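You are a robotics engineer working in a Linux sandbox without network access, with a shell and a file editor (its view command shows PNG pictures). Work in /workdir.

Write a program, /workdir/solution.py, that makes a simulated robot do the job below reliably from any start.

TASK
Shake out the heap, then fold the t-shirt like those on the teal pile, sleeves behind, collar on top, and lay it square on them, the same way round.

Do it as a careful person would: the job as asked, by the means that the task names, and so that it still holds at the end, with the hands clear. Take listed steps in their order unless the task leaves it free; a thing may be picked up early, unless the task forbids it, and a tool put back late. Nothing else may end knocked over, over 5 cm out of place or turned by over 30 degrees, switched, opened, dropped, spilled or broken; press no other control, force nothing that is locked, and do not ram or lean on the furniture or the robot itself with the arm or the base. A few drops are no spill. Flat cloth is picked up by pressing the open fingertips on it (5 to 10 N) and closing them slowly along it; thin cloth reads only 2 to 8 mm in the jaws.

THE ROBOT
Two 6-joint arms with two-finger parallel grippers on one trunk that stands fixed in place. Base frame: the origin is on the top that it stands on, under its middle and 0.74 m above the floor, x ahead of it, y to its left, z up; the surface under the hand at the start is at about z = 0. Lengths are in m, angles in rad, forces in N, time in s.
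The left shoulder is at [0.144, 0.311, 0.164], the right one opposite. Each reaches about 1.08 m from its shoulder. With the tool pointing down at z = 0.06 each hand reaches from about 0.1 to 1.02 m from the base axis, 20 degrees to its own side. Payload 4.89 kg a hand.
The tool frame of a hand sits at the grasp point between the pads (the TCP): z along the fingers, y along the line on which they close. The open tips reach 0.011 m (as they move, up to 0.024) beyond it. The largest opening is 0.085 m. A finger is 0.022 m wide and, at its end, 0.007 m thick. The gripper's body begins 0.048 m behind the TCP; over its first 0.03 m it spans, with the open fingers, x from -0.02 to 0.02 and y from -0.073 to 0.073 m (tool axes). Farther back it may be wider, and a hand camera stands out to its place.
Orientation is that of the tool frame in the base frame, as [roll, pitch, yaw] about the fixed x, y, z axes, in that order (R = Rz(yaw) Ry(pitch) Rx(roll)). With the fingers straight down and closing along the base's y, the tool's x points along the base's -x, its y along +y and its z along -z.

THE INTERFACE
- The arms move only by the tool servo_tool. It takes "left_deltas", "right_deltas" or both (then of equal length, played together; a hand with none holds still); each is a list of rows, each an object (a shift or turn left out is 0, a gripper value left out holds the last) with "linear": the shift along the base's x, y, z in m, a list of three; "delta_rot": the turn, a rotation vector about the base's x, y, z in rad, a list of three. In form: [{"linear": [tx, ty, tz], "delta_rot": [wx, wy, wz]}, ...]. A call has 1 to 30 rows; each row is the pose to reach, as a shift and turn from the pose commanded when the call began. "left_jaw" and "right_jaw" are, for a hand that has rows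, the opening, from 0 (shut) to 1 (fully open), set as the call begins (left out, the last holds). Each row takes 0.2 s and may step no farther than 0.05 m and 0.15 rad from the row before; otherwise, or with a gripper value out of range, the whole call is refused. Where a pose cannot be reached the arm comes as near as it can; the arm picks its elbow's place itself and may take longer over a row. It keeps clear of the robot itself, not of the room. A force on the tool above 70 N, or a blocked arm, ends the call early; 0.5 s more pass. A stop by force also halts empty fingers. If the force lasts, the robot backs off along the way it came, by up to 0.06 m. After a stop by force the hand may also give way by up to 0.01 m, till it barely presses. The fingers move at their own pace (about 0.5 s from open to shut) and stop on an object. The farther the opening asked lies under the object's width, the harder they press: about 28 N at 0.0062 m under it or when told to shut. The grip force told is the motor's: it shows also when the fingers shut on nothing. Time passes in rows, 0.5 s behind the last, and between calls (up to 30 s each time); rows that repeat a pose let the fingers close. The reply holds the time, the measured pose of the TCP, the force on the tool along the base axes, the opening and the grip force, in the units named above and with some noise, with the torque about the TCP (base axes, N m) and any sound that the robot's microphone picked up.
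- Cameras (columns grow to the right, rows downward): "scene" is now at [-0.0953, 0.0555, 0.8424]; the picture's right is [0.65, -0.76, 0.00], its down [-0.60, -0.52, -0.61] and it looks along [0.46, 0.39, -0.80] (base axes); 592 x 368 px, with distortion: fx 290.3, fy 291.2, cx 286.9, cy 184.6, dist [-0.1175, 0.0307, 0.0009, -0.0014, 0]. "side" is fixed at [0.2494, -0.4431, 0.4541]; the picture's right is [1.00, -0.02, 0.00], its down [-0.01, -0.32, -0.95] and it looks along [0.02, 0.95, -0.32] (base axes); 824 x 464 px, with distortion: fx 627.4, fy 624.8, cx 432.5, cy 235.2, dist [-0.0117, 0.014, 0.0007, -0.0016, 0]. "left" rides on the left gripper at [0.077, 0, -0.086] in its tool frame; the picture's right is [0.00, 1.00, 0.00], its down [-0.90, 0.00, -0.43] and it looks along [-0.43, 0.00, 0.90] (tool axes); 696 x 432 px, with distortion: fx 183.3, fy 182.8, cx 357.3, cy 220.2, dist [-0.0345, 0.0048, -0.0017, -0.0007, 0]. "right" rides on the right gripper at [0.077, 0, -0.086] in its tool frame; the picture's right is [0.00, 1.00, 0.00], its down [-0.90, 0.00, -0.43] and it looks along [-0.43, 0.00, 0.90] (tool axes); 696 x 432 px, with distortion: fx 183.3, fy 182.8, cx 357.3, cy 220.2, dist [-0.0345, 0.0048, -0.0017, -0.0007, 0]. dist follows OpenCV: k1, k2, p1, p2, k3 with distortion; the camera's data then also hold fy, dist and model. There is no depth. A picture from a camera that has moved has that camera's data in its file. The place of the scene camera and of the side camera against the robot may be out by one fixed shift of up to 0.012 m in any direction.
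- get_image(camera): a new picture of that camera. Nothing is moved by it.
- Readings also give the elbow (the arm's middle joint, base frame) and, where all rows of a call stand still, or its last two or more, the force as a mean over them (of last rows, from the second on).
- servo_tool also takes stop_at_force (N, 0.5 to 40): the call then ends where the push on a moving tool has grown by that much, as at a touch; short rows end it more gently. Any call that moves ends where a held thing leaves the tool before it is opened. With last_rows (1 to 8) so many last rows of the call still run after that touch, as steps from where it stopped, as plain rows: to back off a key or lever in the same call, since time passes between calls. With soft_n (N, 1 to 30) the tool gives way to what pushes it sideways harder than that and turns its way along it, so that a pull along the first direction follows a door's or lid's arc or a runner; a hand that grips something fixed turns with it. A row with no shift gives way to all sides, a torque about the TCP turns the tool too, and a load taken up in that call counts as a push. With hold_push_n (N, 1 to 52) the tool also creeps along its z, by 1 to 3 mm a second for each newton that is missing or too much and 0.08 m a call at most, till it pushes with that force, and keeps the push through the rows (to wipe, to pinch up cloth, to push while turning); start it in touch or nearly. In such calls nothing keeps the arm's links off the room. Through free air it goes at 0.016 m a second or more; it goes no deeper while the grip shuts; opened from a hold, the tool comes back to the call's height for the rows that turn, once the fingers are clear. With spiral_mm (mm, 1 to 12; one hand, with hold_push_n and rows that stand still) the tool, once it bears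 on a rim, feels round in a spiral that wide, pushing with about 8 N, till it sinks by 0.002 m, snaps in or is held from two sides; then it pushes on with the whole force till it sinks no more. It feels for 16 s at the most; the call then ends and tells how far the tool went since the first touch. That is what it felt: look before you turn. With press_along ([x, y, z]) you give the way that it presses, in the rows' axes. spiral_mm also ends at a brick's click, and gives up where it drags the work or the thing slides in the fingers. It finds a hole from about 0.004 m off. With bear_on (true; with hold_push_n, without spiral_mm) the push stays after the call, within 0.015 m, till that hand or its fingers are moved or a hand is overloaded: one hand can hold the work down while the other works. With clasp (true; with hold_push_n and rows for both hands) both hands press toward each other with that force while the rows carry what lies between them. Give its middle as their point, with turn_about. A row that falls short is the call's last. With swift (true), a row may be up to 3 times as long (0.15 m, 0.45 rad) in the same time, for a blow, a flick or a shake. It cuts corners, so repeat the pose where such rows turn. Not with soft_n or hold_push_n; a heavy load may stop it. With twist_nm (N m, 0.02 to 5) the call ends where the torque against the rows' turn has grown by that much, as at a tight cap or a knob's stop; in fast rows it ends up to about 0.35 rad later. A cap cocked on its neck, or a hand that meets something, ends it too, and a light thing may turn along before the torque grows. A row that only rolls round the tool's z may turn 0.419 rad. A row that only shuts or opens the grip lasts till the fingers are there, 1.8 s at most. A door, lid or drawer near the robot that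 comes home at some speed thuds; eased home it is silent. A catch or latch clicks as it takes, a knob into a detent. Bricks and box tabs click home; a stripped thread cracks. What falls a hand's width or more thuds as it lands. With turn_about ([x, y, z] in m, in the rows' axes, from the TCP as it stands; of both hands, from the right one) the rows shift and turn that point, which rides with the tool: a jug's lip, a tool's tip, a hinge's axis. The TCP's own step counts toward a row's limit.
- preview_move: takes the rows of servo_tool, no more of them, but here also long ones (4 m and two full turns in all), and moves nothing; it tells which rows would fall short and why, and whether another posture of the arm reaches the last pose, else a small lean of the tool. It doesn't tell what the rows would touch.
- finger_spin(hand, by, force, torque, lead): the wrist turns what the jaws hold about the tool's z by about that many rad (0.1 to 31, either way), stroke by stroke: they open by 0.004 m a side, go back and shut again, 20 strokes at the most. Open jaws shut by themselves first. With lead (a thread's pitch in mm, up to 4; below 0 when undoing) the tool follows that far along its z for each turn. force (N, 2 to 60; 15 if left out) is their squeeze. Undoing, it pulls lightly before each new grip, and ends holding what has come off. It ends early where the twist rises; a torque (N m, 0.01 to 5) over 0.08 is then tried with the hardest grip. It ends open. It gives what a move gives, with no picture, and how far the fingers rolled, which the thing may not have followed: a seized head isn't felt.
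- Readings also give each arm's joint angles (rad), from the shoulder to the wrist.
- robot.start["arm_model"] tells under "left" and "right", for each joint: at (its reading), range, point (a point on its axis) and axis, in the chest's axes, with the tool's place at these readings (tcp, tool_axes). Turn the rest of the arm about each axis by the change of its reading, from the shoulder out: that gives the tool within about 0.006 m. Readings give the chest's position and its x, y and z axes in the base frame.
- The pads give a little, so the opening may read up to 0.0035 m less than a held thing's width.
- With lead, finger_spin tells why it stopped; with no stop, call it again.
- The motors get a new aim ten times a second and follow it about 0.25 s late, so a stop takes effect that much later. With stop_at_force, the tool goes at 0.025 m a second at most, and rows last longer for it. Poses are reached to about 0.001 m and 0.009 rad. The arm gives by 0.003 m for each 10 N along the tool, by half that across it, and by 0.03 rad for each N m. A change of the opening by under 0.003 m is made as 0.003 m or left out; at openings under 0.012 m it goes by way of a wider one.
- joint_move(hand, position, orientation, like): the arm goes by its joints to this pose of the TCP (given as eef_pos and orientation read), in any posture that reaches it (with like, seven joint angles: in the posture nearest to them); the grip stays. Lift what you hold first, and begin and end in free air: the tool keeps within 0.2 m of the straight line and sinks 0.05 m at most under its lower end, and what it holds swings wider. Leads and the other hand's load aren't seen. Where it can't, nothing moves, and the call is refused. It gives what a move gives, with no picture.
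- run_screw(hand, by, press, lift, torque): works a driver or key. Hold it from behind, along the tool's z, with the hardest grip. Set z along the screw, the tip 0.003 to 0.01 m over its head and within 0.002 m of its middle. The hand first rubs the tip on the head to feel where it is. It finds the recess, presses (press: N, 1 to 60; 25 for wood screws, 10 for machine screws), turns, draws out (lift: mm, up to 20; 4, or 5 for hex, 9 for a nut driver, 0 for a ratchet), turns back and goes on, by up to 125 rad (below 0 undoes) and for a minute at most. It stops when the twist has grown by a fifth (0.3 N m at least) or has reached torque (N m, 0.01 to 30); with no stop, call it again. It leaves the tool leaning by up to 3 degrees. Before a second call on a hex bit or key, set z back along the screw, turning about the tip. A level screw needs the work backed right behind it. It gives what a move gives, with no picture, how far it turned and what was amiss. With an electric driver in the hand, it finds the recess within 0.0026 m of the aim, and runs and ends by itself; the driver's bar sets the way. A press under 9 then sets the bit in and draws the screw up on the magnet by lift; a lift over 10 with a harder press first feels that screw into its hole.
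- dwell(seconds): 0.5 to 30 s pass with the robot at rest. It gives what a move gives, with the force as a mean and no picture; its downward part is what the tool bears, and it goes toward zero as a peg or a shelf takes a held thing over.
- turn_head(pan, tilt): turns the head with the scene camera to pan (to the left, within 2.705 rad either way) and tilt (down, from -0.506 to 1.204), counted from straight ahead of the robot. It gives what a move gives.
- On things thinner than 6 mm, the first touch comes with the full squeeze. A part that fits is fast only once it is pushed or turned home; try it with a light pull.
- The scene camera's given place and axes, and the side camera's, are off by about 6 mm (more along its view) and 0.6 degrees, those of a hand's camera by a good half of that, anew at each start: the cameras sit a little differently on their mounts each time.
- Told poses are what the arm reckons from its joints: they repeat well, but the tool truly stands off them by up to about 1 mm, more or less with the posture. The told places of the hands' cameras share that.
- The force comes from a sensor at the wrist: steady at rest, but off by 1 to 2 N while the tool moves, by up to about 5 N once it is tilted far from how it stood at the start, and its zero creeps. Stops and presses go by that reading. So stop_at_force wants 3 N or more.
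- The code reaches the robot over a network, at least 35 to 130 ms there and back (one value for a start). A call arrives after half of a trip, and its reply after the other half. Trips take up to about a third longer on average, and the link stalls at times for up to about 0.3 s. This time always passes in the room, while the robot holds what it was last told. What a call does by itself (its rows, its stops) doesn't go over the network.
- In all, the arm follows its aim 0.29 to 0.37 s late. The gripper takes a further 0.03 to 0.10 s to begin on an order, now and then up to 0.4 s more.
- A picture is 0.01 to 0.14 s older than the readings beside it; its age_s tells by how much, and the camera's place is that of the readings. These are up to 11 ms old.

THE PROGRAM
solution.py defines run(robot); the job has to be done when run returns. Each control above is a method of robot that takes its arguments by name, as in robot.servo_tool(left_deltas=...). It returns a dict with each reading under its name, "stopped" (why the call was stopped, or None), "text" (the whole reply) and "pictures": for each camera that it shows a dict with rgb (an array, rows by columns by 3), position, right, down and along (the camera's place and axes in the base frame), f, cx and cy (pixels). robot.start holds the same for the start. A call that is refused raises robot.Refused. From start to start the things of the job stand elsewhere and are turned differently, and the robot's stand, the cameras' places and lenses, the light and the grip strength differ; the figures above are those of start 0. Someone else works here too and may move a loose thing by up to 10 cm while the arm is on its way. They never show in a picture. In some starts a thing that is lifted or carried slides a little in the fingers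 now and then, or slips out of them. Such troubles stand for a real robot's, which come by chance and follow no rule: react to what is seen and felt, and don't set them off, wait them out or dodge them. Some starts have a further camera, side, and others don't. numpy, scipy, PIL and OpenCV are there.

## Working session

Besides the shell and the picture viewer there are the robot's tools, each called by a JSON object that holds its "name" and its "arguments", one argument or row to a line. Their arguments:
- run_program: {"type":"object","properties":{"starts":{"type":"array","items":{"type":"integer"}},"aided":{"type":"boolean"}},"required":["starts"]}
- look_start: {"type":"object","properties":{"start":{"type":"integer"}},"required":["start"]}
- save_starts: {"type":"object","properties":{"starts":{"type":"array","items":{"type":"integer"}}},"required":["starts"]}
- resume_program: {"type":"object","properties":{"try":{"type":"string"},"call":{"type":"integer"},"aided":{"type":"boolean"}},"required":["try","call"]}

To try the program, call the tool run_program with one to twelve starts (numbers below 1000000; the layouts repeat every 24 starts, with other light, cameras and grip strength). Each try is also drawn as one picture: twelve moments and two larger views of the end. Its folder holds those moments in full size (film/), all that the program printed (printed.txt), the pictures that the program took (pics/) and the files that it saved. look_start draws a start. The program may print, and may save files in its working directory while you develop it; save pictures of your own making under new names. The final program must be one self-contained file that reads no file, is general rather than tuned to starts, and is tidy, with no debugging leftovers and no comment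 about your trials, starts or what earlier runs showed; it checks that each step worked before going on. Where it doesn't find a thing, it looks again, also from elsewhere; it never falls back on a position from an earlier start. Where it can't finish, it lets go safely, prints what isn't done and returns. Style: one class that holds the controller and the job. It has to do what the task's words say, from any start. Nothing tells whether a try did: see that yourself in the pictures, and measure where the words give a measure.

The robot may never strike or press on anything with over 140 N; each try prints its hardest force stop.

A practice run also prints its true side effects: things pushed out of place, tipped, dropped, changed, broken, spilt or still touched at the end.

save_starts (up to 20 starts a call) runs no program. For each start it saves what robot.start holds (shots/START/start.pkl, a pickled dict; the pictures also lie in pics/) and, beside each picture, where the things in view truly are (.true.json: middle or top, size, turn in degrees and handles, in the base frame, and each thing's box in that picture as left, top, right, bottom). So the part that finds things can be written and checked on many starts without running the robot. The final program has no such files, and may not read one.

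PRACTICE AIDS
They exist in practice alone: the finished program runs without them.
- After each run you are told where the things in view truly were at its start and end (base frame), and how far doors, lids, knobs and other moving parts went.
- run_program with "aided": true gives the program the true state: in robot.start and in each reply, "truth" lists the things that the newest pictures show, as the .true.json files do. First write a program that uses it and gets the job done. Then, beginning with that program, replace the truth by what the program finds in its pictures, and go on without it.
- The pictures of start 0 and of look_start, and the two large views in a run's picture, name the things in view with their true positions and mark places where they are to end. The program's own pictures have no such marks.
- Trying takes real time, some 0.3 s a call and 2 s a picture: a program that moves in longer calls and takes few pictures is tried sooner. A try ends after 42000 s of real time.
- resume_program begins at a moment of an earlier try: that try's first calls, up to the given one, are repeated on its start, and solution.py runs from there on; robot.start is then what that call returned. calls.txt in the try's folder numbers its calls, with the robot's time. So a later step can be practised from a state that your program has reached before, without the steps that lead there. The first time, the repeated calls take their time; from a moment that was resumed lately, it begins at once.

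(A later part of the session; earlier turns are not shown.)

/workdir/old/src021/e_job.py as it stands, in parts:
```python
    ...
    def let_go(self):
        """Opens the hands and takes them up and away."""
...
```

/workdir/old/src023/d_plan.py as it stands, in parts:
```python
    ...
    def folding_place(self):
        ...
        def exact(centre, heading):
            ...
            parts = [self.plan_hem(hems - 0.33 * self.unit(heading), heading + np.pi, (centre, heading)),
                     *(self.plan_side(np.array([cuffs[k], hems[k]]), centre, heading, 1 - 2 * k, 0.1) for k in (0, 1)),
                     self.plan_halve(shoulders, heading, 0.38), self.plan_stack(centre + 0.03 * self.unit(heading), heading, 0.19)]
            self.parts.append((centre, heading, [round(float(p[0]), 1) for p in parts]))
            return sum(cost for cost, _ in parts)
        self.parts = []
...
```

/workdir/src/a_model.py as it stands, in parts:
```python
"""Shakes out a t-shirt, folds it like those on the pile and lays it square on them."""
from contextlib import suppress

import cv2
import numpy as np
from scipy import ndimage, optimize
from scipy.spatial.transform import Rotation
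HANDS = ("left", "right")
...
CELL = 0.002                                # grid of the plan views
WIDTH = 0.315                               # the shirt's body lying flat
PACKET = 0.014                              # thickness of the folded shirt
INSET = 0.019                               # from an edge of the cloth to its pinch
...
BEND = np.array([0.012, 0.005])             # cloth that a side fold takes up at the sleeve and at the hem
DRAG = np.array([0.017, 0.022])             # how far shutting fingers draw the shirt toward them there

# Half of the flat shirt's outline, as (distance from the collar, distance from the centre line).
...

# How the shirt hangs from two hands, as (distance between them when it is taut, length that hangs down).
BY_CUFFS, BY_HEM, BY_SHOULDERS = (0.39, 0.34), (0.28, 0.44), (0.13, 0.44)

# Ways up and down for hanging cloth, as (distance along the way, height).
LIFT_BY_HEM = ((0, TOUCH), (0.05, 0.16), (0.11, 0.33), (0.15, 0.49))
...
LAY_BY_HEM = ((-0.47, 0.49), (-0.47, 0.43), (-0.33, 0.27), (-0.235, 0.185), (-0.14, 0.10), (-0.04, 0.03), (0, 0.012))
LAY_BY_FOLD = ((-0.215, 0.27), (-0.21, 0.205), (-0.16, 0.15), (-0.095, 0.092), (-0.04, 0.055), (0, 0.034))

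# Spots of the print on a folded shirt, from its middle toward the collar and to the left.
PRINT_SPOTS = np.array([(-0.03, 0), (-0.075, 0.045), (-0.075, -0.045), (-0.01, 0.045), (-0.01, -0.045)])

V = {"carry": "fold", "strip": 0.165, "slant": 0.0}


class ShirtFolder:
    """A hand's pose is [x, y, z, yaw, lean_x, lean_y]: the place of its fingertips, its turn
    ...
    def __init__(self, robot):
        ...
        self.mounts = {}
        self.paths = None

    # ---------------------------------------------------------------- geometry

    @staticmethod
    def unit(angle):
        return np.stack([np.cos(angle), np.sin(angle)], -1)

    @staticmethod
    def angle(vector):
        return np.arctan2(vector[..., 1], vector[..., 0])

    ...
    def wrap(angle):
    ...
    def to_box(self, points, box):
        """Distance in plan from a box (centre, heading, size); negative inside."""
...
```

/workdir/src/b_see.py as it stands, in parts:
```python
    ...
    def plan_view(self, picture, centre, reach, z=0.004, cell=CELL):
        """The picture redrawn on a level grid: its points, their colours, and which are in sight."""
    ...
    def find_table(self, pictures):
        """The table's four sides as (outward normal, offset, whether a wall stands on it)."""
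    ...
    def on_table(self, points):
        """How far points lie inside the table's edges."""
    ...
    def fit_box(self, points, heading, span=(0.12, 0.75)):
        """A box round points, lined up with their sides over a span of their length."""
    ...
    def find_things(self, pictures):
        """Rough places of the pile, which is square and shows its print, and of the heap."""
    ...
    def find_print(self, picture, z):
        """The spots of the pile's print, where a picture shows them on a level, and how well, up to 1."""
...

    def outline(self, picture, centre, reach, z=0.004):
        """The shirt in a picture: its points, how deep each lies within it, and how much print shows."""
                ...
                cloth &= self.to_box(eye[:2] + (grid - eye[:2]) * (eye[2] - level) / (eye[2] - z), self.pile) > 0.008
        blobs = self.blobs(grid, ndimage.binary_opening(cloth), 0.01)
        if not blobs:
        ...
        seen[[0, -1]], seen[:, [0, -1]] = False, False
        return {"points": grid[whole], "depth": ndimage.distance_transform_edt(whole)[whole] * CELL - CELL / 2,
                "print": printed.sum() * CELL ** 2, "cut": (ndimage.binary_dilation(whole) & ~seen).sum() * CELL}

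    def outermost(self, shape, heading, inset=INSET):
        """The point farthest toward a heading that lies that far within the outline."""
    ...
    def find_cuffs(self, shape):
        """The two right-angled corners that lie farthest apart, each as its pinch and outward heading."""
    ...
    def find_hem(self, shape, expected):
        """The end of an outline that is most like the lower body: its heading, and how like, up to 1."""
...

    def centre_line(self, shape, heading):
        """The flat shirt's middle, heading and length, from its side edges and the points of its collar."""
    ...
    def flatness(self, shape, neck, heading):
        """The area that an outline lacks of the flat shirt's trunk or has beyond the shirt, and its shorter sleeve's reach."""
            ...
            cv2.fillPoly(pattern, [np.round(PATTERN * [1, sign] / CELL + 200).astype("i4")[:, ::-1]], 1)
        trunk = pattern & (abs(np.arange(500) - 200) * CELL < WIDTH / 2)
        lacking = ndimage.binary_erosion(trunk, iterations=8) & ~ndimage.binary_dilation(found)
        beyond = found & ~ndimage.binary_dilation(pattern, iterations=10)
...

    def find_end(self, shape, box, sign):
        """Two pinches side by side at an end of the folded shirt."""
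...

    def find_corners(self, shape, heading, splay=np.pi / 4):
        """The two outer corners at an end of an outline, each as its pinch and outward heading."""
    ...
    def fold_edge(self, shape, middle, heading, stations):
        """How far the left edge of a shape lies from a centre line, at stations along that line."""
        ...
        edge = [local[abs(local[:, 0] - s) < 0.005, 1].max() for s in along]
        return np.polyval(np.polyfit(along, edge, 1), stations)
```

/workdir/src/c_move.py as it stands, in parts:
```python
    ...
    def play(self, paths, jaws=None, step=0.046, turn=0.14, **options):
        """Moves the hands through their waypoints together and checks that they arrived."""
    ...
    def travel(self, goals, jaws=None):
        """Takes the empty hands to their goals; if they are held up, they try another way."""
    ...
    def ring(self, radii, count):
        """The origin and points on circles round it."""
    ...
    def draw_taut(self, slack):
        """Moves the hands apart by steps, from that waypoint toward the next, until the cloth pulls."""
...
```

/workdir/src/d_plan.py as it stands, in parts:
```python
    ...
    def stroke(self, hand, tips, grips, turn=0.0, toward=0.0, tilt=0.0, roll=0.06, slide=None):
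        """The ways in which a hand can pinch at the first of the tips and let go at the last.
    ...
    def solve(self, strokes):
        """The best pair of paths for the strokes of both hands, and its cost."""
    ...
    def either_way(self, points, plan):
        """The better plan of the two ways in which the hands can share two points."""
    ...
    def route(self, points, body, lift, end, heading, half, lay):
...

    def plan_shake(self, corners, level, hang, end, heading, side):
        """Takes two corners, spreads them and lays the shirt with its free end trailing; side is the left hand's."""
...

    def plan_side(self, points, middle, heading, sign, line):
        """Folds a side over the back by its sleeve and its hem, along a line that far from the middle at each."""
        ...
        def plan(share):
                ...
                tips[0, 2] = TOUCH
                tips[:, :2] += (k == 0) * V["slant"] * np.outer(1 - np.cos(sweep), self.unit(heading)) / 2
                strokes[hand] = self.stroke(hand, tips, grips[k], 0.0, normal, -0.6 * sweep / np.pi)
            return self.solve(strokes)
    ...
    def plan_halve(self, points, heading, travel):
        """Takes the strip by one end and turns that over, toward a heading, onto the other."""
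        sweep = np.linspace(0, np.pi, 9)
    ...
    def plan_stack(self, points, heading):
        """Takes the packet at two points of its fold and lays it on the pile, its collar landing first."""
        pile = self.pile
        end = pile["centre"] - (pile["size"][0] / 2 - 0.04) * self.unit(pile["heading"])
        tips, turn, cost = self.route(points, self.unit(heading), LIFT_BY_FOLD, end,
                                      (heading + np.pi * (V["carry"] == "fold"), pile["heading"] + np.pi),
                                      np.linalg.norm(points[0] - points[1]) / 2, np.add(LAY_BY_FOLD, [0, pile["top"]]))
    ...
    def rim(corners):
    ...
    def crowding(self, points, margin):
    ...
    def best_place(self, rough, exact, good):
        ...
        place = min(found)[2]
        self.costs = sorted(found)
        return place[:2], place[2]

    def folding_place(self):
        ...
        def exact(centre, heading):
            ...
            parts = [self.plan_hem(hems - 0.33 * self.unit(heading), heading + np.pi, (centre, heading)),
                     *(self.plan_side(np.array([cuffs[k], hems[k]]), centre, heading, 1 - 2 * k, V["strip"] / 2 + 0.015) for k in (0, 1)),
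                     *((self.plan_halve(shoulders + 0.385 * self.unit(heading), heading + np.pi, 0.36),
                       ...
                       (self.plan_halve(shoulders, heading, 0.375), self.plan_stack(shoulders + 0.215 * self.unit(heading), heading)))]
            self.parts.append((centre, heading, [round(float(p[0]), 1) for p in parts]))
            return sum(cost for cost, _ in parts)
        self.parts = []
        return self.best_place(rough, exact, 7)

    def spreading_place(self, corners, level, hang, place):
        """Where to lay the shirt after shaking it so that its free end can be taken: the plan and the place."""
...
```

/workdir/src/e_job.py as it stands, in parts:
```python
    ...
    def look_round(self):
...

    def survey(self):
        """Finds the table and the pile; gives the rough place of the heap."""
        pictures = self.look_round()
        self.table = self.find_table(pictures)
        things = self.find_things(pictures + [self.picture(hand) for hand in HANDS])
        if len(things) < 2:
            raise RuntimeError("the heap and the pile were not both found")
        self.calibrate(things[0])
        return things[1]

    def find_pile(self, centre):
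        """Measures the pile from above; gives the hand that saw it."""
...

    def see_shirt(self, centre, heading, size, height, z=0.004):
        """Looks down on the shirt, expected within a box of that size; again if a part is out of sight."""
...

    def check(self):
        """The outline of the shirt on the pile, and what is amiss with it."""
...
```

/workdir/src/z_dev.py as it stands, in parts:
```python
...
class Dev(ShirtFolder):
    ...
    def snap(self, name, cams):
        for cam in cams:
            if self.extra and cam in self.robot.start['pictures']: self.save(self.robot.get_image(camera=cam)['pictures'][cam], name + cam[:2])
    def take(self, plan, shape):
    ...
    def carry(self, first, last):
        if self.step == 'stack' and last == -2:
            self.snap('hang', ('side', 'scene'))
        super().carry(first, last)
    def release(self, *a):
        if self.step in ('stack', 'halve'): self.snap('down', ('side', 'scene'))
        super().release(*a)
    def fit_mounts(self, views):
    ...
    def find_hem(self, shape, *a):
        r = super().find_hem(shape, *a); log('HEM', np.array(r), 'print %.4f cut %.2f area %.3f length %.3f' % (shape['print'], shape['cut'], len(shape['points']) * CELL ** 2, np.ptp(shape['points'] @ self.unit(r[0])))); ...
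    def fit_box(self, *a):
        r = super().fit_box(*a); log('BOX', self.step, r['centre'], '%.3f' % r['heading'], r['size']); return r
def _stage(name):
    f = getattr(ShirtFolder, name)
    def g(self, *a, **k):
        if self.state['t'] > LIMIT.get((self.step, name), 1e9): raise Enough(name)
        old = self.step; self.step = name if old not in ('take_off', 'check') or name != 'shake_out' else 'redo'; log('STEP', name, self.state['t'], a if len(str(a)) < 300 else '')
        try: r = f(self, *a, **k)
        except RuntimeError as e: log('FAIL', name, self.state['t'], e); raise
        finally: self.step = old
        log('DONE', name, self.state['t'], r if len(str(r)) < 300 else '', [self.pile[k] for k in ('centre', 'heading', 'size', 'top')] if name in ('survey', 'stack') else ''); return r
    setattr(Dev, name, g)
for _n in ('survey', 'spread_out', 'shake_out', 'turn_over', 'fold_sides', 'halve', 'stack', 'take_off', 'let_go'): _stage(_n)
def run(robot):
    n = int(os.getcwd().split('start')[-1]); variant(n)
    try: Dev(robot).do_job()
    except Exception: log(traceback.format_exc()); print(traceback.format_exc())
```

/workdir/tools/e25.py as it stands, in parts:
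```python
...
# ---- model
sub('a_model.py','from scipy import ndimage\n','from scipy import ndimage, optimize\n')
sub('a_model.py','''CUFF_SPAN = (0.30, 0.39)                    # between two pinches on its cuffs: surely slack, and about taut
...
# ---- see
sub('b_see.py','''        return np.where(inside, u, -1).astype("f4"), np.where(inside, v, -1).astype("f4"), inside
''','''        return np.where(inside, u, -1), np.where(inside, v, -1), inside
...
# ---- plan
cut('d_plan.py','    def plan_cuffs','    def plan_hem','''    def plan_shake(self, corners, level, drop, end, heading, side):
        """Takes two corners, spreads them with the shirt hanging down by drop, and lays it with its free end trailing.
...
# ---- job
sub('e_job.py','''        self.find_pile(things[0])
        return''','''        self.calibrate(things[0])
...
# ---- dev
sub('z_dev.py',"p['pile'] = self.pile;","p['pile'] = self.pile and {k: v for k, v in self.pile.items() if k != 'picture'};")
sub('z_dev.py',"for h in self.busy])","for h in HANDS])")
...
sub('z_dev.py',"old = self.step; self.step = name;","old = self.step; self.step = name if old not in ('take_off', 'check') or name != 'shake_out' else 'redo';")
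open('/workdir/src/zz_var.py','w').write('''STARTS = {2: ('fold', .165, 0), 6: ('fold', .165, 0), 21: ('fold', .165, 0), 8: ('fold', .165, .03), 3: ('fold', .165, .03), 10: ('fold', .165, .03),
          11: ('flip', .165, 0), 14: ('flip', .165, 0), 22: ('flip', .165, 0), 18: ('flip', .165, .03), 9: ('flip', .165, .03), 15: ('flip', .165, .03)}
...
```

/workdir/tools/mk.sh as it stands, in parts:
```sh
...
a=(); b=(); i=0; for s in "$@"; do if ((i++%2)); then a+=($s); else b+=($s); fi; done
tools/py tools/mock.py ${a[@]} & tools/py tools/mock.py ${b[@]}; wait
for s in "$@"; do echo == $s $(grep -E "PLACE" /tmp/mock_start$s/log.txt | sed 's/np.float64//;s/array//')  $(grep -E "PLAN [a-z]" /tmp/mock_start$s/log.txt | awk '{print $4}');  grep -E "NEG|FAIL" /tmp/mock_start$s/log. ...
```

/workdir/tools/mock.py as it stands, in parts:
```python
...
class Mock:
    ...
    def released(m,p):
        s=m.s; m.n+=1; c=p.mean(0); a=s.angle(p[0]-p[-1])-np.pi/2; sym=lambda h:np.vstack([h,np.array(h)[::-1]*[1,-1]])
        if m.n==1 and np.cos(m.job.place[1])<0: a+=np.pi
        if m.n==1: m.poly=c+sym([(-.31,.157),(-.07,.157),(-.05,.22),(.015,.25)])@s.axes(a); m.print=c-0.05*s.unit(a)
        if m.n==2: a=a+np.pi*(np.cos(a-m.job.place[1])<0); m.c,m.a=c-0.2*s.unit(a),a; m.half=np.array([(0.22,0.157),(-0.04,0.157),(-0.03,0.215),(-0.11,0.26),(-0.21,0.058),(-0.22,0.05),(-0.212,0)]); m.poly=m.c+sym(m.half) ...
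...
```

View /workdir/view/b.png

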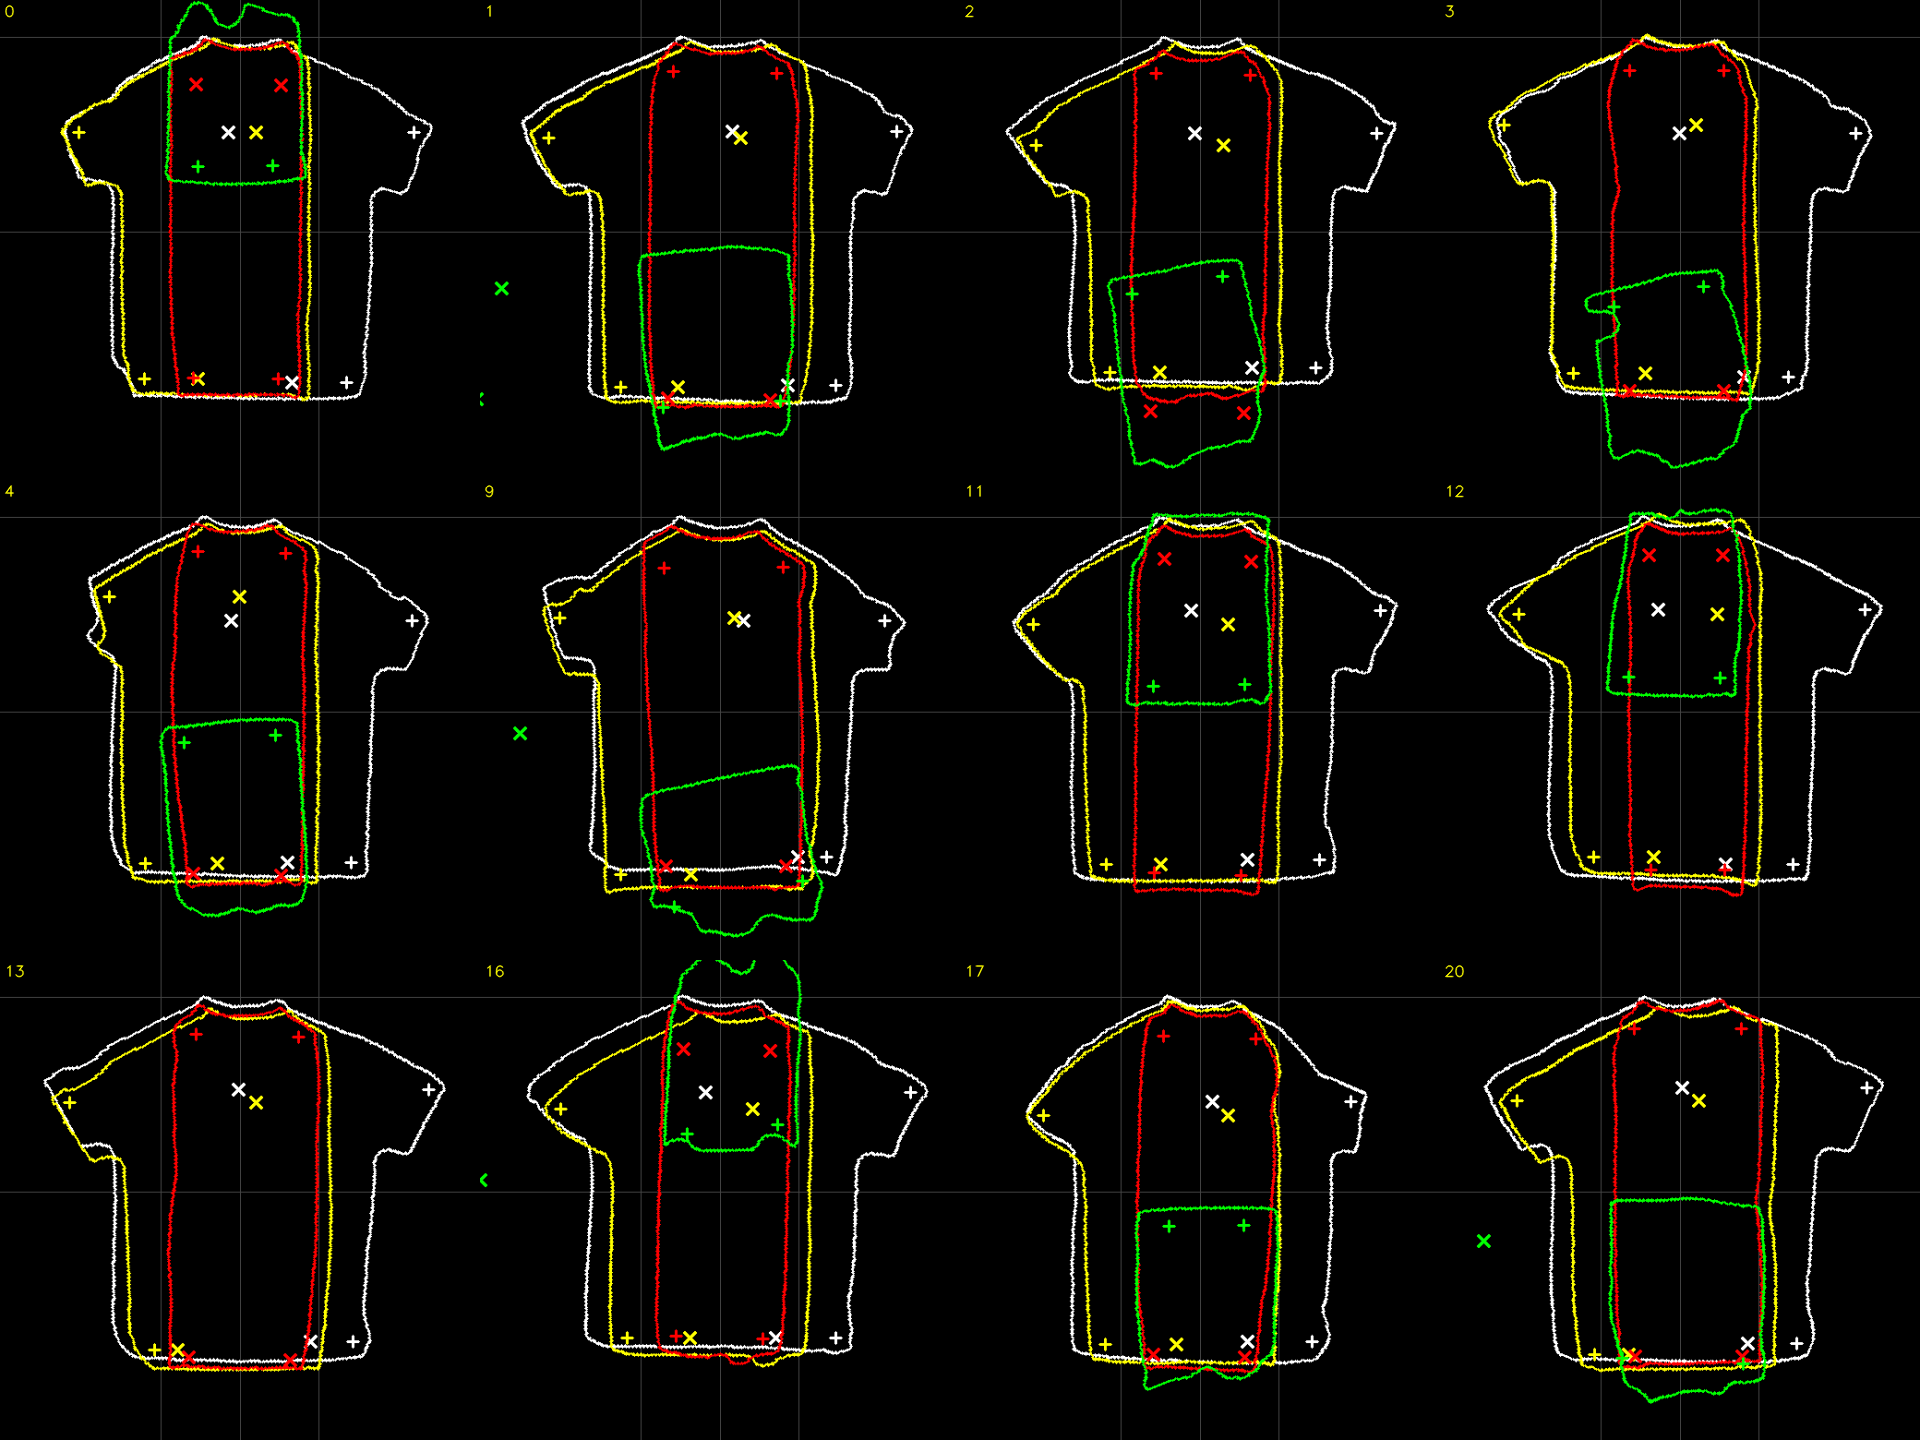

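View /workdir/view/a.png

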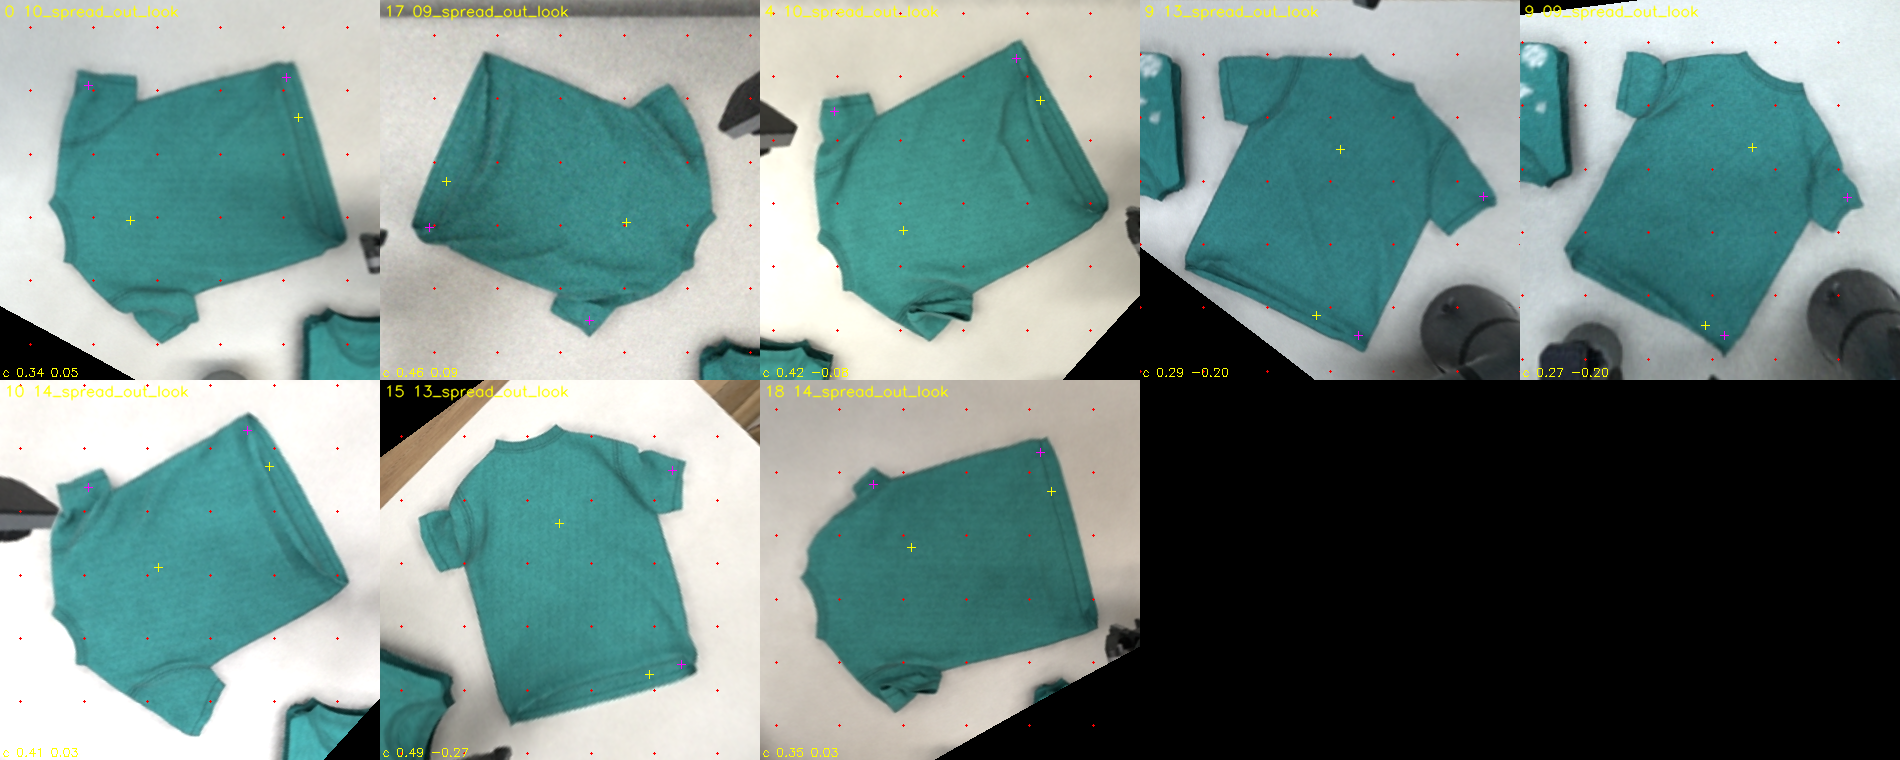

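```bash
cd /workdir && ls old
cd tools && cat > /tmp/e1.py <<'E'
from ed import *
sub('a_model.py','''DRAG = np.array([0.017, 0.022])             # how far shutting fingers draw the shirt toward them there
''','''SPRING = np.array([0.007, 0.01])            # how much wider the folded shirt grows there when it is carried
DRAG = {1: (0.012, 0.02), -1: (0.017, 0.02)}  # how far shutting fingers draw the shirt toward them there, by side
''')
sub('a_model.py','''
V = {"carry": "fold", "strip": 0.165, "slant": 0.0}
''','')
sub('a_model.py','''# How the shirt hangs from two hands, as (distance between them when it is taut, length that hangs down).
BY_CUFFS, BY_HEM, BY_SHOULDERS = (0.39, 0.34), (0.28, 0.44), (0.13, 0.44)
''','''# How the shirt hangs from two hands, as (distance between them when it is taut, length that hangs down).
BY_CUFFS, BY_CORNERS, BY_SHOULDERS = (0.39, 0.34), (0.3, 0.44), (0.13, 0.44)
''')
sub('a_model.py','''
# Spots of the print''','''UNROLL = (0.045, -0.004)

# Spots of the print''')

cut('b_see.py','    def outline(','        blobs = self.blobs(grid, ndimage.binary_opening(cloth), 0.01)','''    def outline(self, pictures, centre, z):
        """The shirt on the table, later pictures filling in what earlier ones hide: its points,
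        how deep each lies within it, how much print shows, and where it runs out of sight."""
        cloth = seen = np.False_
        for picture in pictures:
            grid, colours, clear = self.plan_view(picture, centre, 0.42, z)
            clear &= self.on_table(grid) > -0.05
            teal, eye = self.teal(colours, clear), picture["position"]
            for level in np.linspace(0, self.pile["top"], 4):
                teal &= self.to_box(eye[:2] + (grid - eye[:2]) * (eye[2] - level) / (eye[2] - z), self.pile) > 0.008
            cloth, seen = cloth | (teal & ~seen), seen | clear
''')
sub('b_see.py','''        return {"points": grid[whole], "depth": ndimage.distance_transform_edt(whole)[whole] * CELL - CELL / 2,
                "print": printed.sum() * CELL ** 2, "cut": (ndimage.binary_dilation(whole) & ~seen).sum() * CELL}
''','''        return dict(self.shape(grid, whole), print=printed.sum() * CELL ** 2, cut=grid[ndimage.binary_dilation(whole) & ~seen])
''')
sub('b_see.py','''    def outline(''','''    @staticmethod
    def shape(grid, mask):
        """The points of a mask, and how deep each lies within it."""
        return {"points": grid[mask], "depth": ndimage.distance_transform_edt(mask)[mask] * CELL - CELL / 2}

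    def outline(''')
sub('b_see.py','''hide: its points,
        how deep each lies within it, how much print shows, and where it runs out of sight.''','''hide:
        its shape, how much print shows, and where it runs out of sight.''')
sub('b_see.py','''        trunk = pattern & (abs(np.arange(500) - 200) * CELL < WIDTH / 2)
''','''        steps = (np.arange(500) - 200) * CELL
        trunk = pattern & (abs(steps) < WIDTH / 2) & (steps[:, None] < 0.4)
''')
cut('b_see.py','        return np.polyval(np.polyfit(along, edge, 1), stations)',None,'''        return np.polyval(tuple(stats.siegelslopes(edge, along)), stations)
''')
sub('a_model.py','ndimage, optimize','ndimage, optimize, stats')

cut('d_plan.py','    def plan_shake(','    def plan_side(','''    def plan_shake(self, corners, level, hang, place):
        """Takes two corners, spreads them and lays the shirt at a place (middle, heading of its free end).

        The first corner comes to lie on the right of that heading."""
        points, (span, drop), heading = np.array([point for point, _ in corners]), hang, place[1] + np.pi
        spans = np.repeat([min(np.linalg.norm(points[0] - points[1]), span - 0.01, 0.31), span], (1, 5))
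        lift = np.c_[[0, 0, 0], level + np.array([0.002, 0.15, drop - 0.04])]
        lay = [(-drop, drop + 0.06)] * 2 + [(-drop, drop - 0.05), (-0.22, 0.17), (-0.11, 0.105), (0, 0.04)]
        tips, turn, cost = self.route(points, np.zeros(2), lift, place[0] + 0.44 * drop * self.unit(heading),
                                      (self.angle(points[0] - points[1]) - np.pi / 2, heading), spans / 2, lay)
        total, paths = self.either_way(points, lambda share: self.solve({
            hand: self.stroke(hand, tips[k], [(corners[k][1] + a, 0.15 * abs(a)) for a in (-0.8, 0, 0.8, 1.57)], turn)
            for hand, k in share.items()}))
        return total + cost + 0.5 * turn[-1] ** 2, paths

    def plan_hem(self, points, outward, place):
        """Takes the hem's corners and lays the shirt on its other face at a place (middle, heading of its hem)."""
        centre, heading = place
        tips, turn, cost = self.route(points, -self.unit(outward), LIFT_BY_HEM, centre + 0.19 * self.unit(heading),
                                      (outward + np.pi, heading), np.linalg.norm(points[0] - points[1]) / 2 + 0.002, LAY_BY_HEM)
        slide = np.r_[UNROLL[0] * self.unit(heading), UNROLL[1]]
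        total, paths = self.either_way(points, lambda share: self.solve({
            hand: self.stroke(hand, tips[k], [(outward, 0)], turn, slide=slide) for hand, k in share.items()}))
        return total + cost + 0.5 * turn[-1] ** 2, paths

''')
sub('d_plan.py','''                tips[:, :2] += (k == 0) * V["slant"] * np.outer(1 - np.cos(sweep), self.unit(heading)) / 2
''','')
sub('d_plan.py','''Takes the strip by one end and turns that over, toward a heading, onto the other.''','''Takes the strip by its hem and turns that over, toward a heading, onto the shoulders.''')
sub('d_plan.py','''lays it on the pile, its collar landing first.''','''lays it on the pile the other way up, its collar landing first.''')
sub('d_plan.py','''(pile["size"][0] / 2 - 0.04)''','''(pile["size"][0] / 2 - 0.049)''')
sub('d_plan.py','''LIFT_BY_FOLD, end,
                                      (heading + np.pi * (V["carry"] == "fold"), pile["heading"] + np.pi),''','''LIFT_BY_FOLD, end, (heading, pile["heading"] + np.pi),''')
cut('d_plan.py','''                     *(self.plan_side(np.array([cuffs[k]''','            self.parts.append','''                     *(self.plan_side(np.array([cuffs[k], hems[k]]), centre, heading, 1 - 2 * k, 0.1) for k in (0, 1)),
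                     self.plan_halve(shoulders + 0.385 * self.unit(heading), heading + np.pi, 0.36),
                     self.plan_stack(shoulders + 0.173 * self.unit(heading), heading + np.pi)]
''')
sub('d_plan.py','''            self.parts.append((centre, heading, [round(float(p[0]), 1) for p in parts]))
            return sum(cost for cost, _ in parts)
        self.parts = []
        return self.best_place(rough, exact, 7)''','''            return sum(cost for cost, _ in parts)
        return self.best_place(rough, exact, 7)''')
sub('d_plan.py','''        self.costs = sorted(found)
''','')
cut('d_plan.py','    def spreading_place(',None,'''    def staging_place(self, plan, length, natural):
        """Where a plan should lay a shirt of that length for its hem to be taken next; it needs no turn for the natural heading."""
        both, longer = np.array([[1, 1], [1, -1]]), np.array([length / BY_CUFFS[1], 1])
        body = self.rim([(0.17, 0), (0.17, 0.16), (0, 0.16)]) * longer
        top = self.rim([(-0.06, 0.2), (-0.14, 0.22), (-0.14, 0)]) * longer
        pairs = np.array([(0.14, 0.14), (-0.15, 0.21), (0.19, 0.21)])[:, None] * both * longer

        def rough(centres, headings):
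            axes = self.axes(headings)
            return (300 * self.crowding(centres + body @ axes, 0.04).max(-1) + 40 * self.crowding(centres + top @ axes, 0.02).max(-1)
                    + 0.5 * self.awkward(centres[:, None] + pairs @ axes[:, None]) + 8 * ((centres[:, 0] - self.place[0]) ** 2).sum(-1)
                    + 1.5 * self.wrap(headings + np.pi - self.place[1]) ** 2 + 4 * np.maximum(abs(self.wrap(headings - natural)) - 1.3, 0) ** 2)

        def exact(centre, heading):
            return plan((centre, heading))[0] + self.plan_hem(centre + pairs[0] @ self.axes(heading), heading, self.place)[0]
        return self.best_place(rough, exact, 4)
''')
sub('a_model.py','''        self.paths = None
''','''        self.place = None       # where the shirt is folded, as (middle, heading of its hem)
        self.shirt = None       # where it should lie now, in the same form
        self.paths = None       # of the hands, while they hold cloth
''')
sub('a_model.py','from contextlib import suppress\n','from contextlib import suppress\nfrom functools import partial\n')

cut('e_job.py','    def survey(','    def find_pile(','''    def survey(self):
        """Finds the table, the pile and the heap, and chooses where to fold."""
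        pictures = self.look_round()
        self.table = self.find_table(pictures)
        things = self.find_things(pictures + [self.picture(hand) for hand in HANDS])
        if len(things) < 2:
            raise RuntimeError("the heap and the pile were not both found")
        self.calibrate(things[0])
        self.shirt, self.place = (things[1], self.pile["heading"] + np.pi), self.folding_place()

''')
cut('e_job.py','    def see_shirt(',None,'''    def see_shirt(self, size, height, z=0.004):
        """Looks down on the shirt, expected within a box of that size; again where a part is out of sight."""
        spots = np.array([(a, b) for a in np.linspace(-0.5, 0.5, 5) for b in np.linspace(-0.5, 0.5, 5) if abs(a * b) < 0.2])
        centre, pictures = self.shirt[0], []
        spots = spots * size @ self.axes(self.shirt[1])
        for attempt in range(3):
            pictures.append(self.picture(self.look(centre, centre + spots, height + 0.03 * attempt, 0.15)))
            shape = self.outline(pictures, centre, z)
            if not shape:
                things = [thing for thing in self.find_things(self.look_round()) if self.to_box(thing, self.pile) > 0]
                centre = things[0] if things else self.pile["centre"]
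            elif len(shape["cut"]) > 20 and attempt < 2:
                centre = shape["points"].mean(0)
                spots = shape["cut"][::len(shape["cut"]) // 12] - centre
            else:
                return shape
        raise RuntimeError("the shirt was not found")

    def take(self, plan, shape):
        """Pinches the cloth as a plan begins."""
        cost, paths = plan
        if cost > 80:
            raise RuntimeError("the cloth lies out of the hands' reach")
        middle = shape["points"].mean(0)
        self.travel({hand: path[0] for hand, path in paths.items()}, dict.fromkeys(HANDS, 0.7))
        self.paths = paths
        self.pinch({hand: path[1] for hand, path in paths.items()},
                   {hand: self.unit(self.angle(middle - path[1, :2])) for hand, path in paths.items()})

    def shake_out(self, shape, corners, hang, level=0.0):
        """Takes the shirt by two corners, shakes it open and lays it down with its free end trailing."""
        corners = sorted(corners, key=lambda corner: corner[0] @ self.unit(self.shirt[1] + np.pi / 2))
        plan = partial(self.plan_shake, corners, level, hang)
        place = self.staging_place(plan, hang[1], self.angle(corners[0][0] - corners[1][0]) + np.pi / 2)
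        self.take(plan(place), shape)
        self.carry(2, -7)
        self.shirt = place
        self.draw_taut(-8)
        jerk = np.r_[-0.04 * self.unit(place[1]), -0.06, 0, 0, 0]
        self.play({hand: [path[-7] + k * jerk for k in (1, 1, 0, 0) * 3 + (0, 0)] for hand, path in self.paths.items()},
                  step=0.1, swift=True)
        self.carry(-6, -2)
        self.release()

    def turn_over(self, shape, outward):
        """Takes the shirt by its hem and lays it flat on its other face: at the folding place, if that is its front."""
        for _ in range(2):
            points = np.array([point for point, _ in self.find_corners(shape, outward)])
            outward = self.angle(points[0] - points[1]) - np.pi / 2
        plan, place = partial(self.plan_hem, points, outward), self.place
        if shape["print"] < 0.0012 or plan(place)[0] > 30:
            place = self.staging_place(plan, BY_CORNERS[1], outward + np.pi)
        self.take(plan(place), shape)
        self.carry(2, -2)
        self.shirt = place
        self.release()

    def lies_ready(self, shape, heading):
        """Whether the shirt lies on its front at the folding place, its trunk flat and both sleeves out."""
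        astray = np.linalg.norm(shape["points"].mean(0) - self.place[0]) + 0.3 * abs(self.wrap(heading - self.place[1]))
        if astray > 0.2 or shape["print"] > 0.0007 or np.ptp(shape["points"] @ self.unit(heading)) < 0.38:
            return False
        middle, heading, length = self.centre_line(shape, heading)
        amiss, sleeve = self.flatness(shape, middle - length / 2 * self.unit(heading), heading)
        return amiss < 0.003 and sleeve > 0.18

    def spread_out(self):
        """Shakes and turns the shirt until it lies ready to be folded; gives its outline."""
        shakes = 0
        for attempt in range(12):
            shape = self.see_shirt(*(((0.5, 0.54), 0.49) if attempt else ((0.32, 0.32), 0.42)))
            heading, likeness = self.find_hem(shape, self.shirt[1])
            if likeness < 0.945:
                corners, hang = (self.find_corners(shape, self.shirt[1]), BY_CORNERS) if shakes % 2 else (self.find_cuffs(shape), BY_CUFFS)
                self.shake_out(shape, corners, hang)
                shakes += 1
            elif not self.lies_ready(shape, heading):
                self.turn_over(shape, heading)
            else:
                self.shirt = self.centre_line(shape, heading)[:2]
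                return shape
        raise RuntimeError("the shirt could not be laid flat")

    def fold_side(self, sign):
        """Folds a side with its sleeve over the back: the first from the spread shirt, the second in line with the first."""
        shape = self.spread_out() if sign > 0 else self.see_shirt((0.48, 0.5), 0.47)
        (middle, heading), widths = self.shirt, self.pile["size"][1] - SPRING
        points = np.array([self.outermost(shape, heading + sign * (np.pi / 2 + 0.25), 0.017),
                           self.outermost(shape, heading + sign * np.pi / 4)])
        edge = widths / 2
        if sign < 0:
            self.expect(shape, heading, (0.39, 0.26), (0.47, 0.385), "the first side is not folded in")
            edge = self.fold_edge(shape, middle, heading, (points - middle) @ self.unit(heading))
        self.take(self.plan_side(points, middle, heading, sign, DRAG[sign] + widths - edge), shape)
        self.carry(2, -2)
        self.release()

    def expect(self, shape, heading, least, most, trouble):
        """Makes sure that an outline measures as it should along a heading and across it."""
        size = np.ptp(shape["points"] @ self.axes(heading).T, axis=0)
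        if (size < least).any() or (size > most).any():
            raise RuntimeError(trouble)

    def halve(self):
        """Folds the hem over onto the shoulders."""
        shape = self.see_shirt((0.5, 0.26), 0.44, 0.008)
        strip, (length, width) = self.fit_box(shape["points"], self.shirt[1], (0.15, 0.9)), self.pile["size"]
        self.expect(shape, strip["heading"], (0.39, width - 0.035), (0.47, width + 0.035), "the sides are not folded in")
        points, ahead = self.find_end(shape, strip), self.unit(strip["heading"])
        fold = strip["centre"] + (length + 0.015 - strip["size"][0] / 2) * ahead
        self.take(self.plan_halve(points, strip["heading"] + np.pi, 2 * (points[0] - fold) @ ahead), shape)
        self.carry(2, -2)
        self.release()
        self.shirt = fold - length / 2 * ahead, strip["heading"]

    def stack(self):
        """Lays the packet on the pile, collar over collar."""
        self.find_pile(self.pile["centre"])
        shape = self.see_shirt((0.3, 0.26), 0.38, 0.012)
        packet = self.fit_box(shape["points"], self.shirt[1], (0.25, 0.88))
        self.expect(shape, packet["heading"], self.pile["size"] - 0.04, self.pile["size"] + 0.04, "the shirt is not folded to size")
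        self.take(self.plan_stack(self.find_end(shape, packet), packet["heading"] + np.pi), shape)
        hang = -1 - len(LAY_BY_FOLD)
        self.carry(2, hang)
        self.call("dwell", seconds=0.5)
        self.shirt = self.pile["centre"], self.pile["heading"] + np.pi
        self.carry(hang, -2)
        self.release(0.35)

    def see_top(self):
        """Looks down on the pile with the shirt on it; gives the picture and their outline."""
        centre = self.pile["centre"]
        picture = self.picture(self.look(centre, centre + self.ring((0.07, 0.13, 0.17), 12), 0.38))
        grid, colours, seen = self.plan_view(picture, centre, 0.3, self.pile["top"] + PACKET / 2)
        blobs = self.blobs(grid, ndimage.binary_opening(self.teal(colours, seen)), 0.02)
        if not blobs:
            raise RuntimeError("the pile could not be made out")
        return picture, self.shape(grid, ndimage.binary_fill_holes(blobs[0]))

    def check(self):
        """Makes sure that the shirt keeps to the pile's edges and shows its print where the pile did."""
        picture, shape = self.see_top()
        spots, found, scores = self.find_print(picture, self.pile["top"] + PACKET)
        if self.to_box(shape["points"], self.pile).max() > 0.021:
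            raise RuntimeError("the shirt sticks out over the pile")
        if np.sum((scores > 0.65) & (np.linalg.norm(found - spots, axis=1) < 0.025)) < 3:
            raise RuntimeError("the shirt does not lie smooth and square on the pile")

    def take_off(self):
        """Takes the shirt off the pile by its shoulders, if it lies there, and shakes it out."""
        if self.to_box(self.shirt[0], self.pile) < 0:
            picture, shape = self.see_top()
            if not self.outline([picture], self.pile["centre"], 0.004):
                corners = [(point, self.pile["heading"]) for point in self.find_end(shape, self.pile)]
                self.shake_out(shape, corners, BY_SHOULDERS, self.pile["top"] + 0.008)

    def attempt(self, *steps):
        """Takes steps in turn, each a second time if it fails; gives the trouble that remains, if any."""
        for step in steps:
            for last in (False, True):
                try:
                    step()
                    break
                except (RuntimeError, ValueError, IndexError, self.robot.Refused) as trouble:
                    self.let_go()
                    if last:
                        return trouble
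        return None

    def do_job(self):
        trouble = self.attempt(self.survey)
        if not trouble:
            for _ in range(4):
                trouble = self.attempt(self.take_off, partial(self.fold_side, 1), partial(self.fold_side, -1),
                                       self.halve, self.stack, self.check)
                if not trouble:
                    return
        print("The shirt is not neatly folded on the pile:", trouble)


def run(robot):
    ShirtFolder(robot).do_job()
''')
cut('b_see.py','    def find_end(','    def find_corners(','''    def find_end(self, shape, box):
        """Two pinches side by side at the end of the folded shirt that a box round it heads for."""
        axes = self.axes(box["heading"])
        local = (shape["points"] - box["centre"]) @ axes.T
        sides = np.array([1, -1]) * np.clip(box["size"][1] / 2 - 0.027, 0.045, 0.065)
        along = np.mean([local[abs(local[:, 1] - side) < 0.004, 0].max() for side in sides]) - INSET
        return box["centre"] + np.c_[[along] * 2, sides] @ axes

''')
E
PYTHONPATH=. python3 /tmp/e1.py
cd /workdir && python3 - <<'E'
import sys; sys.path.insert(0,'tools')
from ed import *
sub('z_dev.py','''            self.snap('hang', ('side', 'scene'))''','''            self.snap('hang', ('side', 'scene', 'left', 'right'))''')
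sub('z_dev.py','''        if self.step in ('stack', 'halve'): self.snap('down', ('side', 'scene'))
''','''        if self.step in ('stack', 'turn_over'): self.snap('down', ('side', 'scene'))
''')
sub('z_dev.py',"self.save(self.robot.get_image(camera=cam)['pictures'][cam], name + cam[:2])","self.save(ShirtFolder.picture(self, cam), name + cam[:2])")
cut('z_dev.py','    def check(self):','    def centre_line','''    def see_top(self):
        picture, shape = r = super().see_top(); spots, found, scores = self.find_print(picture, self.pile['top'] + PACKET); d = (found - spots) @ self.axes(self.pile['heading']).T
        log('CHECK', self.state['t'], 'over %.3f' % self.to_box(shape['points'], self.pile).max(), 'along', d[:, 0], 'left', d[:, 1], 'scores', scores); self.snap('end', ('side', 'scene')); return r
    def best_place(self, *a):
        t = time.time(); r = super().best_place(*a); log('PLACE' if self.step == 'survey' else 'STAGE', r[0], '%.2f' % r[1], 'cpu %.0f' % (time.time() - t)); return r
    def expect(self, shape, heading, *a):
        log('SIZE', self.step, np.ptp(shape['points'] @ self.axes(heading).T, axis=0)); super().expect(shape, heading, *a)
''')
sub('z_dev.py',"shape['cut'], len","len(shape['cut']) * CELL, len")
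cut('z_dev.py','def _stage(name):',None,'''def _stage(name):
    f = getattr(ShirtFolder, name)
    def g(self, *a, **k):
        if self.state['t'] > LIMIT.get(name, 1e9): raise Enough(name)
        old = self.step; self.step = name; log('STEP', name, self.state['t'], a if len(str(a)) < 300 else '')
        try: r = f(self, *a, **k)
        except RuntimeError as e: log('FAIL', name, self.state['t'], e); raise
        except (ValueError, IndexError, self.robot.Refused) as e: log('FAIL', name, self.state['t'], traceback.format_exc()); raise
        finally: self.step = old
        log('DONE', name, self.state['t'], [self.pile[k] for k in ('centre', 'heading', 'size', 'top')] if name in ('survey', 'stack') else ''); return r
    setattr(Dev, name, g)
for _n in ('survey', 'spread_out', 'shake_out', 'turn_over', 'fold_side', 'halve', 'stack', 'check', 'take_off', 'let_go'): _stage(_n)
def run(robot):
    try: variant(int(os.getcwd().split('start')[-1]))
    except ValueError: LIMIT.clear()
    try: Dev(robot).do_job()
    except Enough as e: log('ENOUGH', e); print('practice limit at', e)
    except Exception: log(traceback.format_exc()); print(traceback.format_exc())
''')
open('src/zz_var.py','w').write('''LIMIT = {'shake_out': 130, 'turn_over': 170}
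def variant(n):
    global UNROLL
    UNROLL = (0.07, -0.007) if n % 24 in (0, 3, 5, 8, 17, 21) else (0.045, -0.004)
    log('VARIANT', UNROLL)
''')
t=open('tools/mock.py').read()
t=t.replace("        if m.n==1 and np.cos(m.job.place[1])<0: a+=np.pi\n","        if m.n==1: a=m.job.shirt[1]+np.pi\n")
open('tools/mock.py','w').write(t)
E
bash tools/mk.sh 0 3 4 5 7 8 13 17 19 20 21 23
```

```text
src021
src022
src023
src024
src024b
src025
3 t 146.3 cpu 28 released 6 {}
0 t 150.5 cpu 37 released 6 {}
5 t 141.3 cpu 38 released 6 {('fold_side', 'free'): -0.015, ('fold_side', 'work'): -0.005}
4 t 141.7 cpu 31 released 6 {}
8 t 145.1 cpu 36 released 6 {}
7 t 144.9 cpu 38 released 6 {}
13 t 144.7 cpu 23 released 6 {}
17 t 145.7 cpu 34 released 6 {}
20 t 144.3 cpu 15 released 6 {}
19 t 148.7 cpu 38 released 6 {}
21 t 144.3 cpu 35 released 6 {('fold_side', 'free'): -0.004}
The shirt is not neatly folded on the pile: the shirt was not found
23 t 309.6 cpu 64 released 6 {('spread_out', 'free'): -0.021, ('shake_out', 'free'): -0.002, ('shake_out', 'work'): -0.093, ('halve', 'free'): -0.012}
== 0 PLACE [0.34 0.06] -1.31 cpu 26 2.2 0.8 0.1 0.0 3.3 4.8
== 3 PLACE [ 0.32 -0.16] 2.62 cpu 19 0.8 1.7 4.1 0.1 2.9 2.9
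== 4 PLACE [ 0.4 -0.02] -1.18 cpu 21 3.4 0.3 0.1 0.3 1.5 5.1
== 5 PLACE [ 0.5 -0.28] -2.88 cpu 26 0.8 2.1 25.0 0.4 2.3 2.9
NEG apart [ 0.047  0.062  0.077  0.05   0.058  0.032  0.02  -0.015]
== 7 PLACE [0.3 0.1] 0.39 cpu 26 1.1 3.1 2.4 0.4 1.7 4.9
== 8 PLACE [0.38 0.04] -1.44 cpu 25 3.2 1.3 1.4 0.1 2.2 4.5
== 13 PLACE [ 0.32 -0.16] 2.62 cpu 13 1.2 1.9 4.4 0.1 2.9 2.8
== 17 PLACE [0.38 0.02] -1.05 cpu 24 1.4 0.0 0.1 0.7 1.5 4.9
== 19 PLACE [0.34 0. ] -1.57 cpu 26 2.4 1.1 0.9 0.2 2.4 4.8
== 20 PLACE [0.42 0.02] -1.18 cpu 5 2.2 0.4 0.1 0.1 1.5 2.9
== 21 PLACE [ 0.32 -0.18] 2.75 cpu 26 1.5 2.0 6.0 0.2 4.4 3.3
== 23 PLACE [ 0.34 -0.26] -1.31 cpu 25 3.6 1.9 0.4 1.9 17.7 9.9
NEG left [ 0.093  0.036  0.09   0.112  0.106  0.111  0.114  0.124  0.122  0.12   0.093  0.049 -0.012] [ 0.338 -0.457  0.086  0.264 -0.247 -0.046]
FAIL stack 125.0 the pile could not be made out
FAIL stack 129.0 the pile could not be made out
NEG apart [ 0.093  0.093  0.093  0.093  0.091  0.1    0.077  0.056  0.036  0.019  0.007 -0.001  0.001 -0.013 -0.01   0.   ]
NEG right [-0.006 -0.009 -0.012 -0.012 -0.021 -0.021 -0.01 ] [ 0.288 -0.483  0.119  0.644 -0.261 -0.345]
NEG apart [-0.011 -0.036 -0.067 -0.067 -0.083 -0.084 -0.093]
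NEG apart [-0.021  0.067  0.163  0.25   0.327  0.406  0.445  0.451  0.458  0.463  0.468  0.472  0.457  0.441  0.425  0.412  0.403  0.381  0.361  0.293  0.232  0.148]
FAIL spread_out 186.00000000000006 the shirt was not found
FAIL fold_side 186.00000000000006 the shirt was not found
FAIL spread_out 210.40000000000003 the shirt was not found
FAIL fold_side 210.40000000000003 the shirt was not found
FAIL spread_out 234.80000000000004 the shirt was not found
FAIL fold_side 234.80000000000004 the shirt was not found
FAIL spread_out 259.20000000000005 the shirt was not found
FAIL fold_side 259.20000000000005 the shirt was not found
FAIL spread_out 283.6 the shirt was not found
FAIL fold_side 283.6 the shirt was not found
FAIL spread_out 308.00000000000006 the shirt was not found
FAIL fold_side 308.00000000000006 the shirt was not found
```

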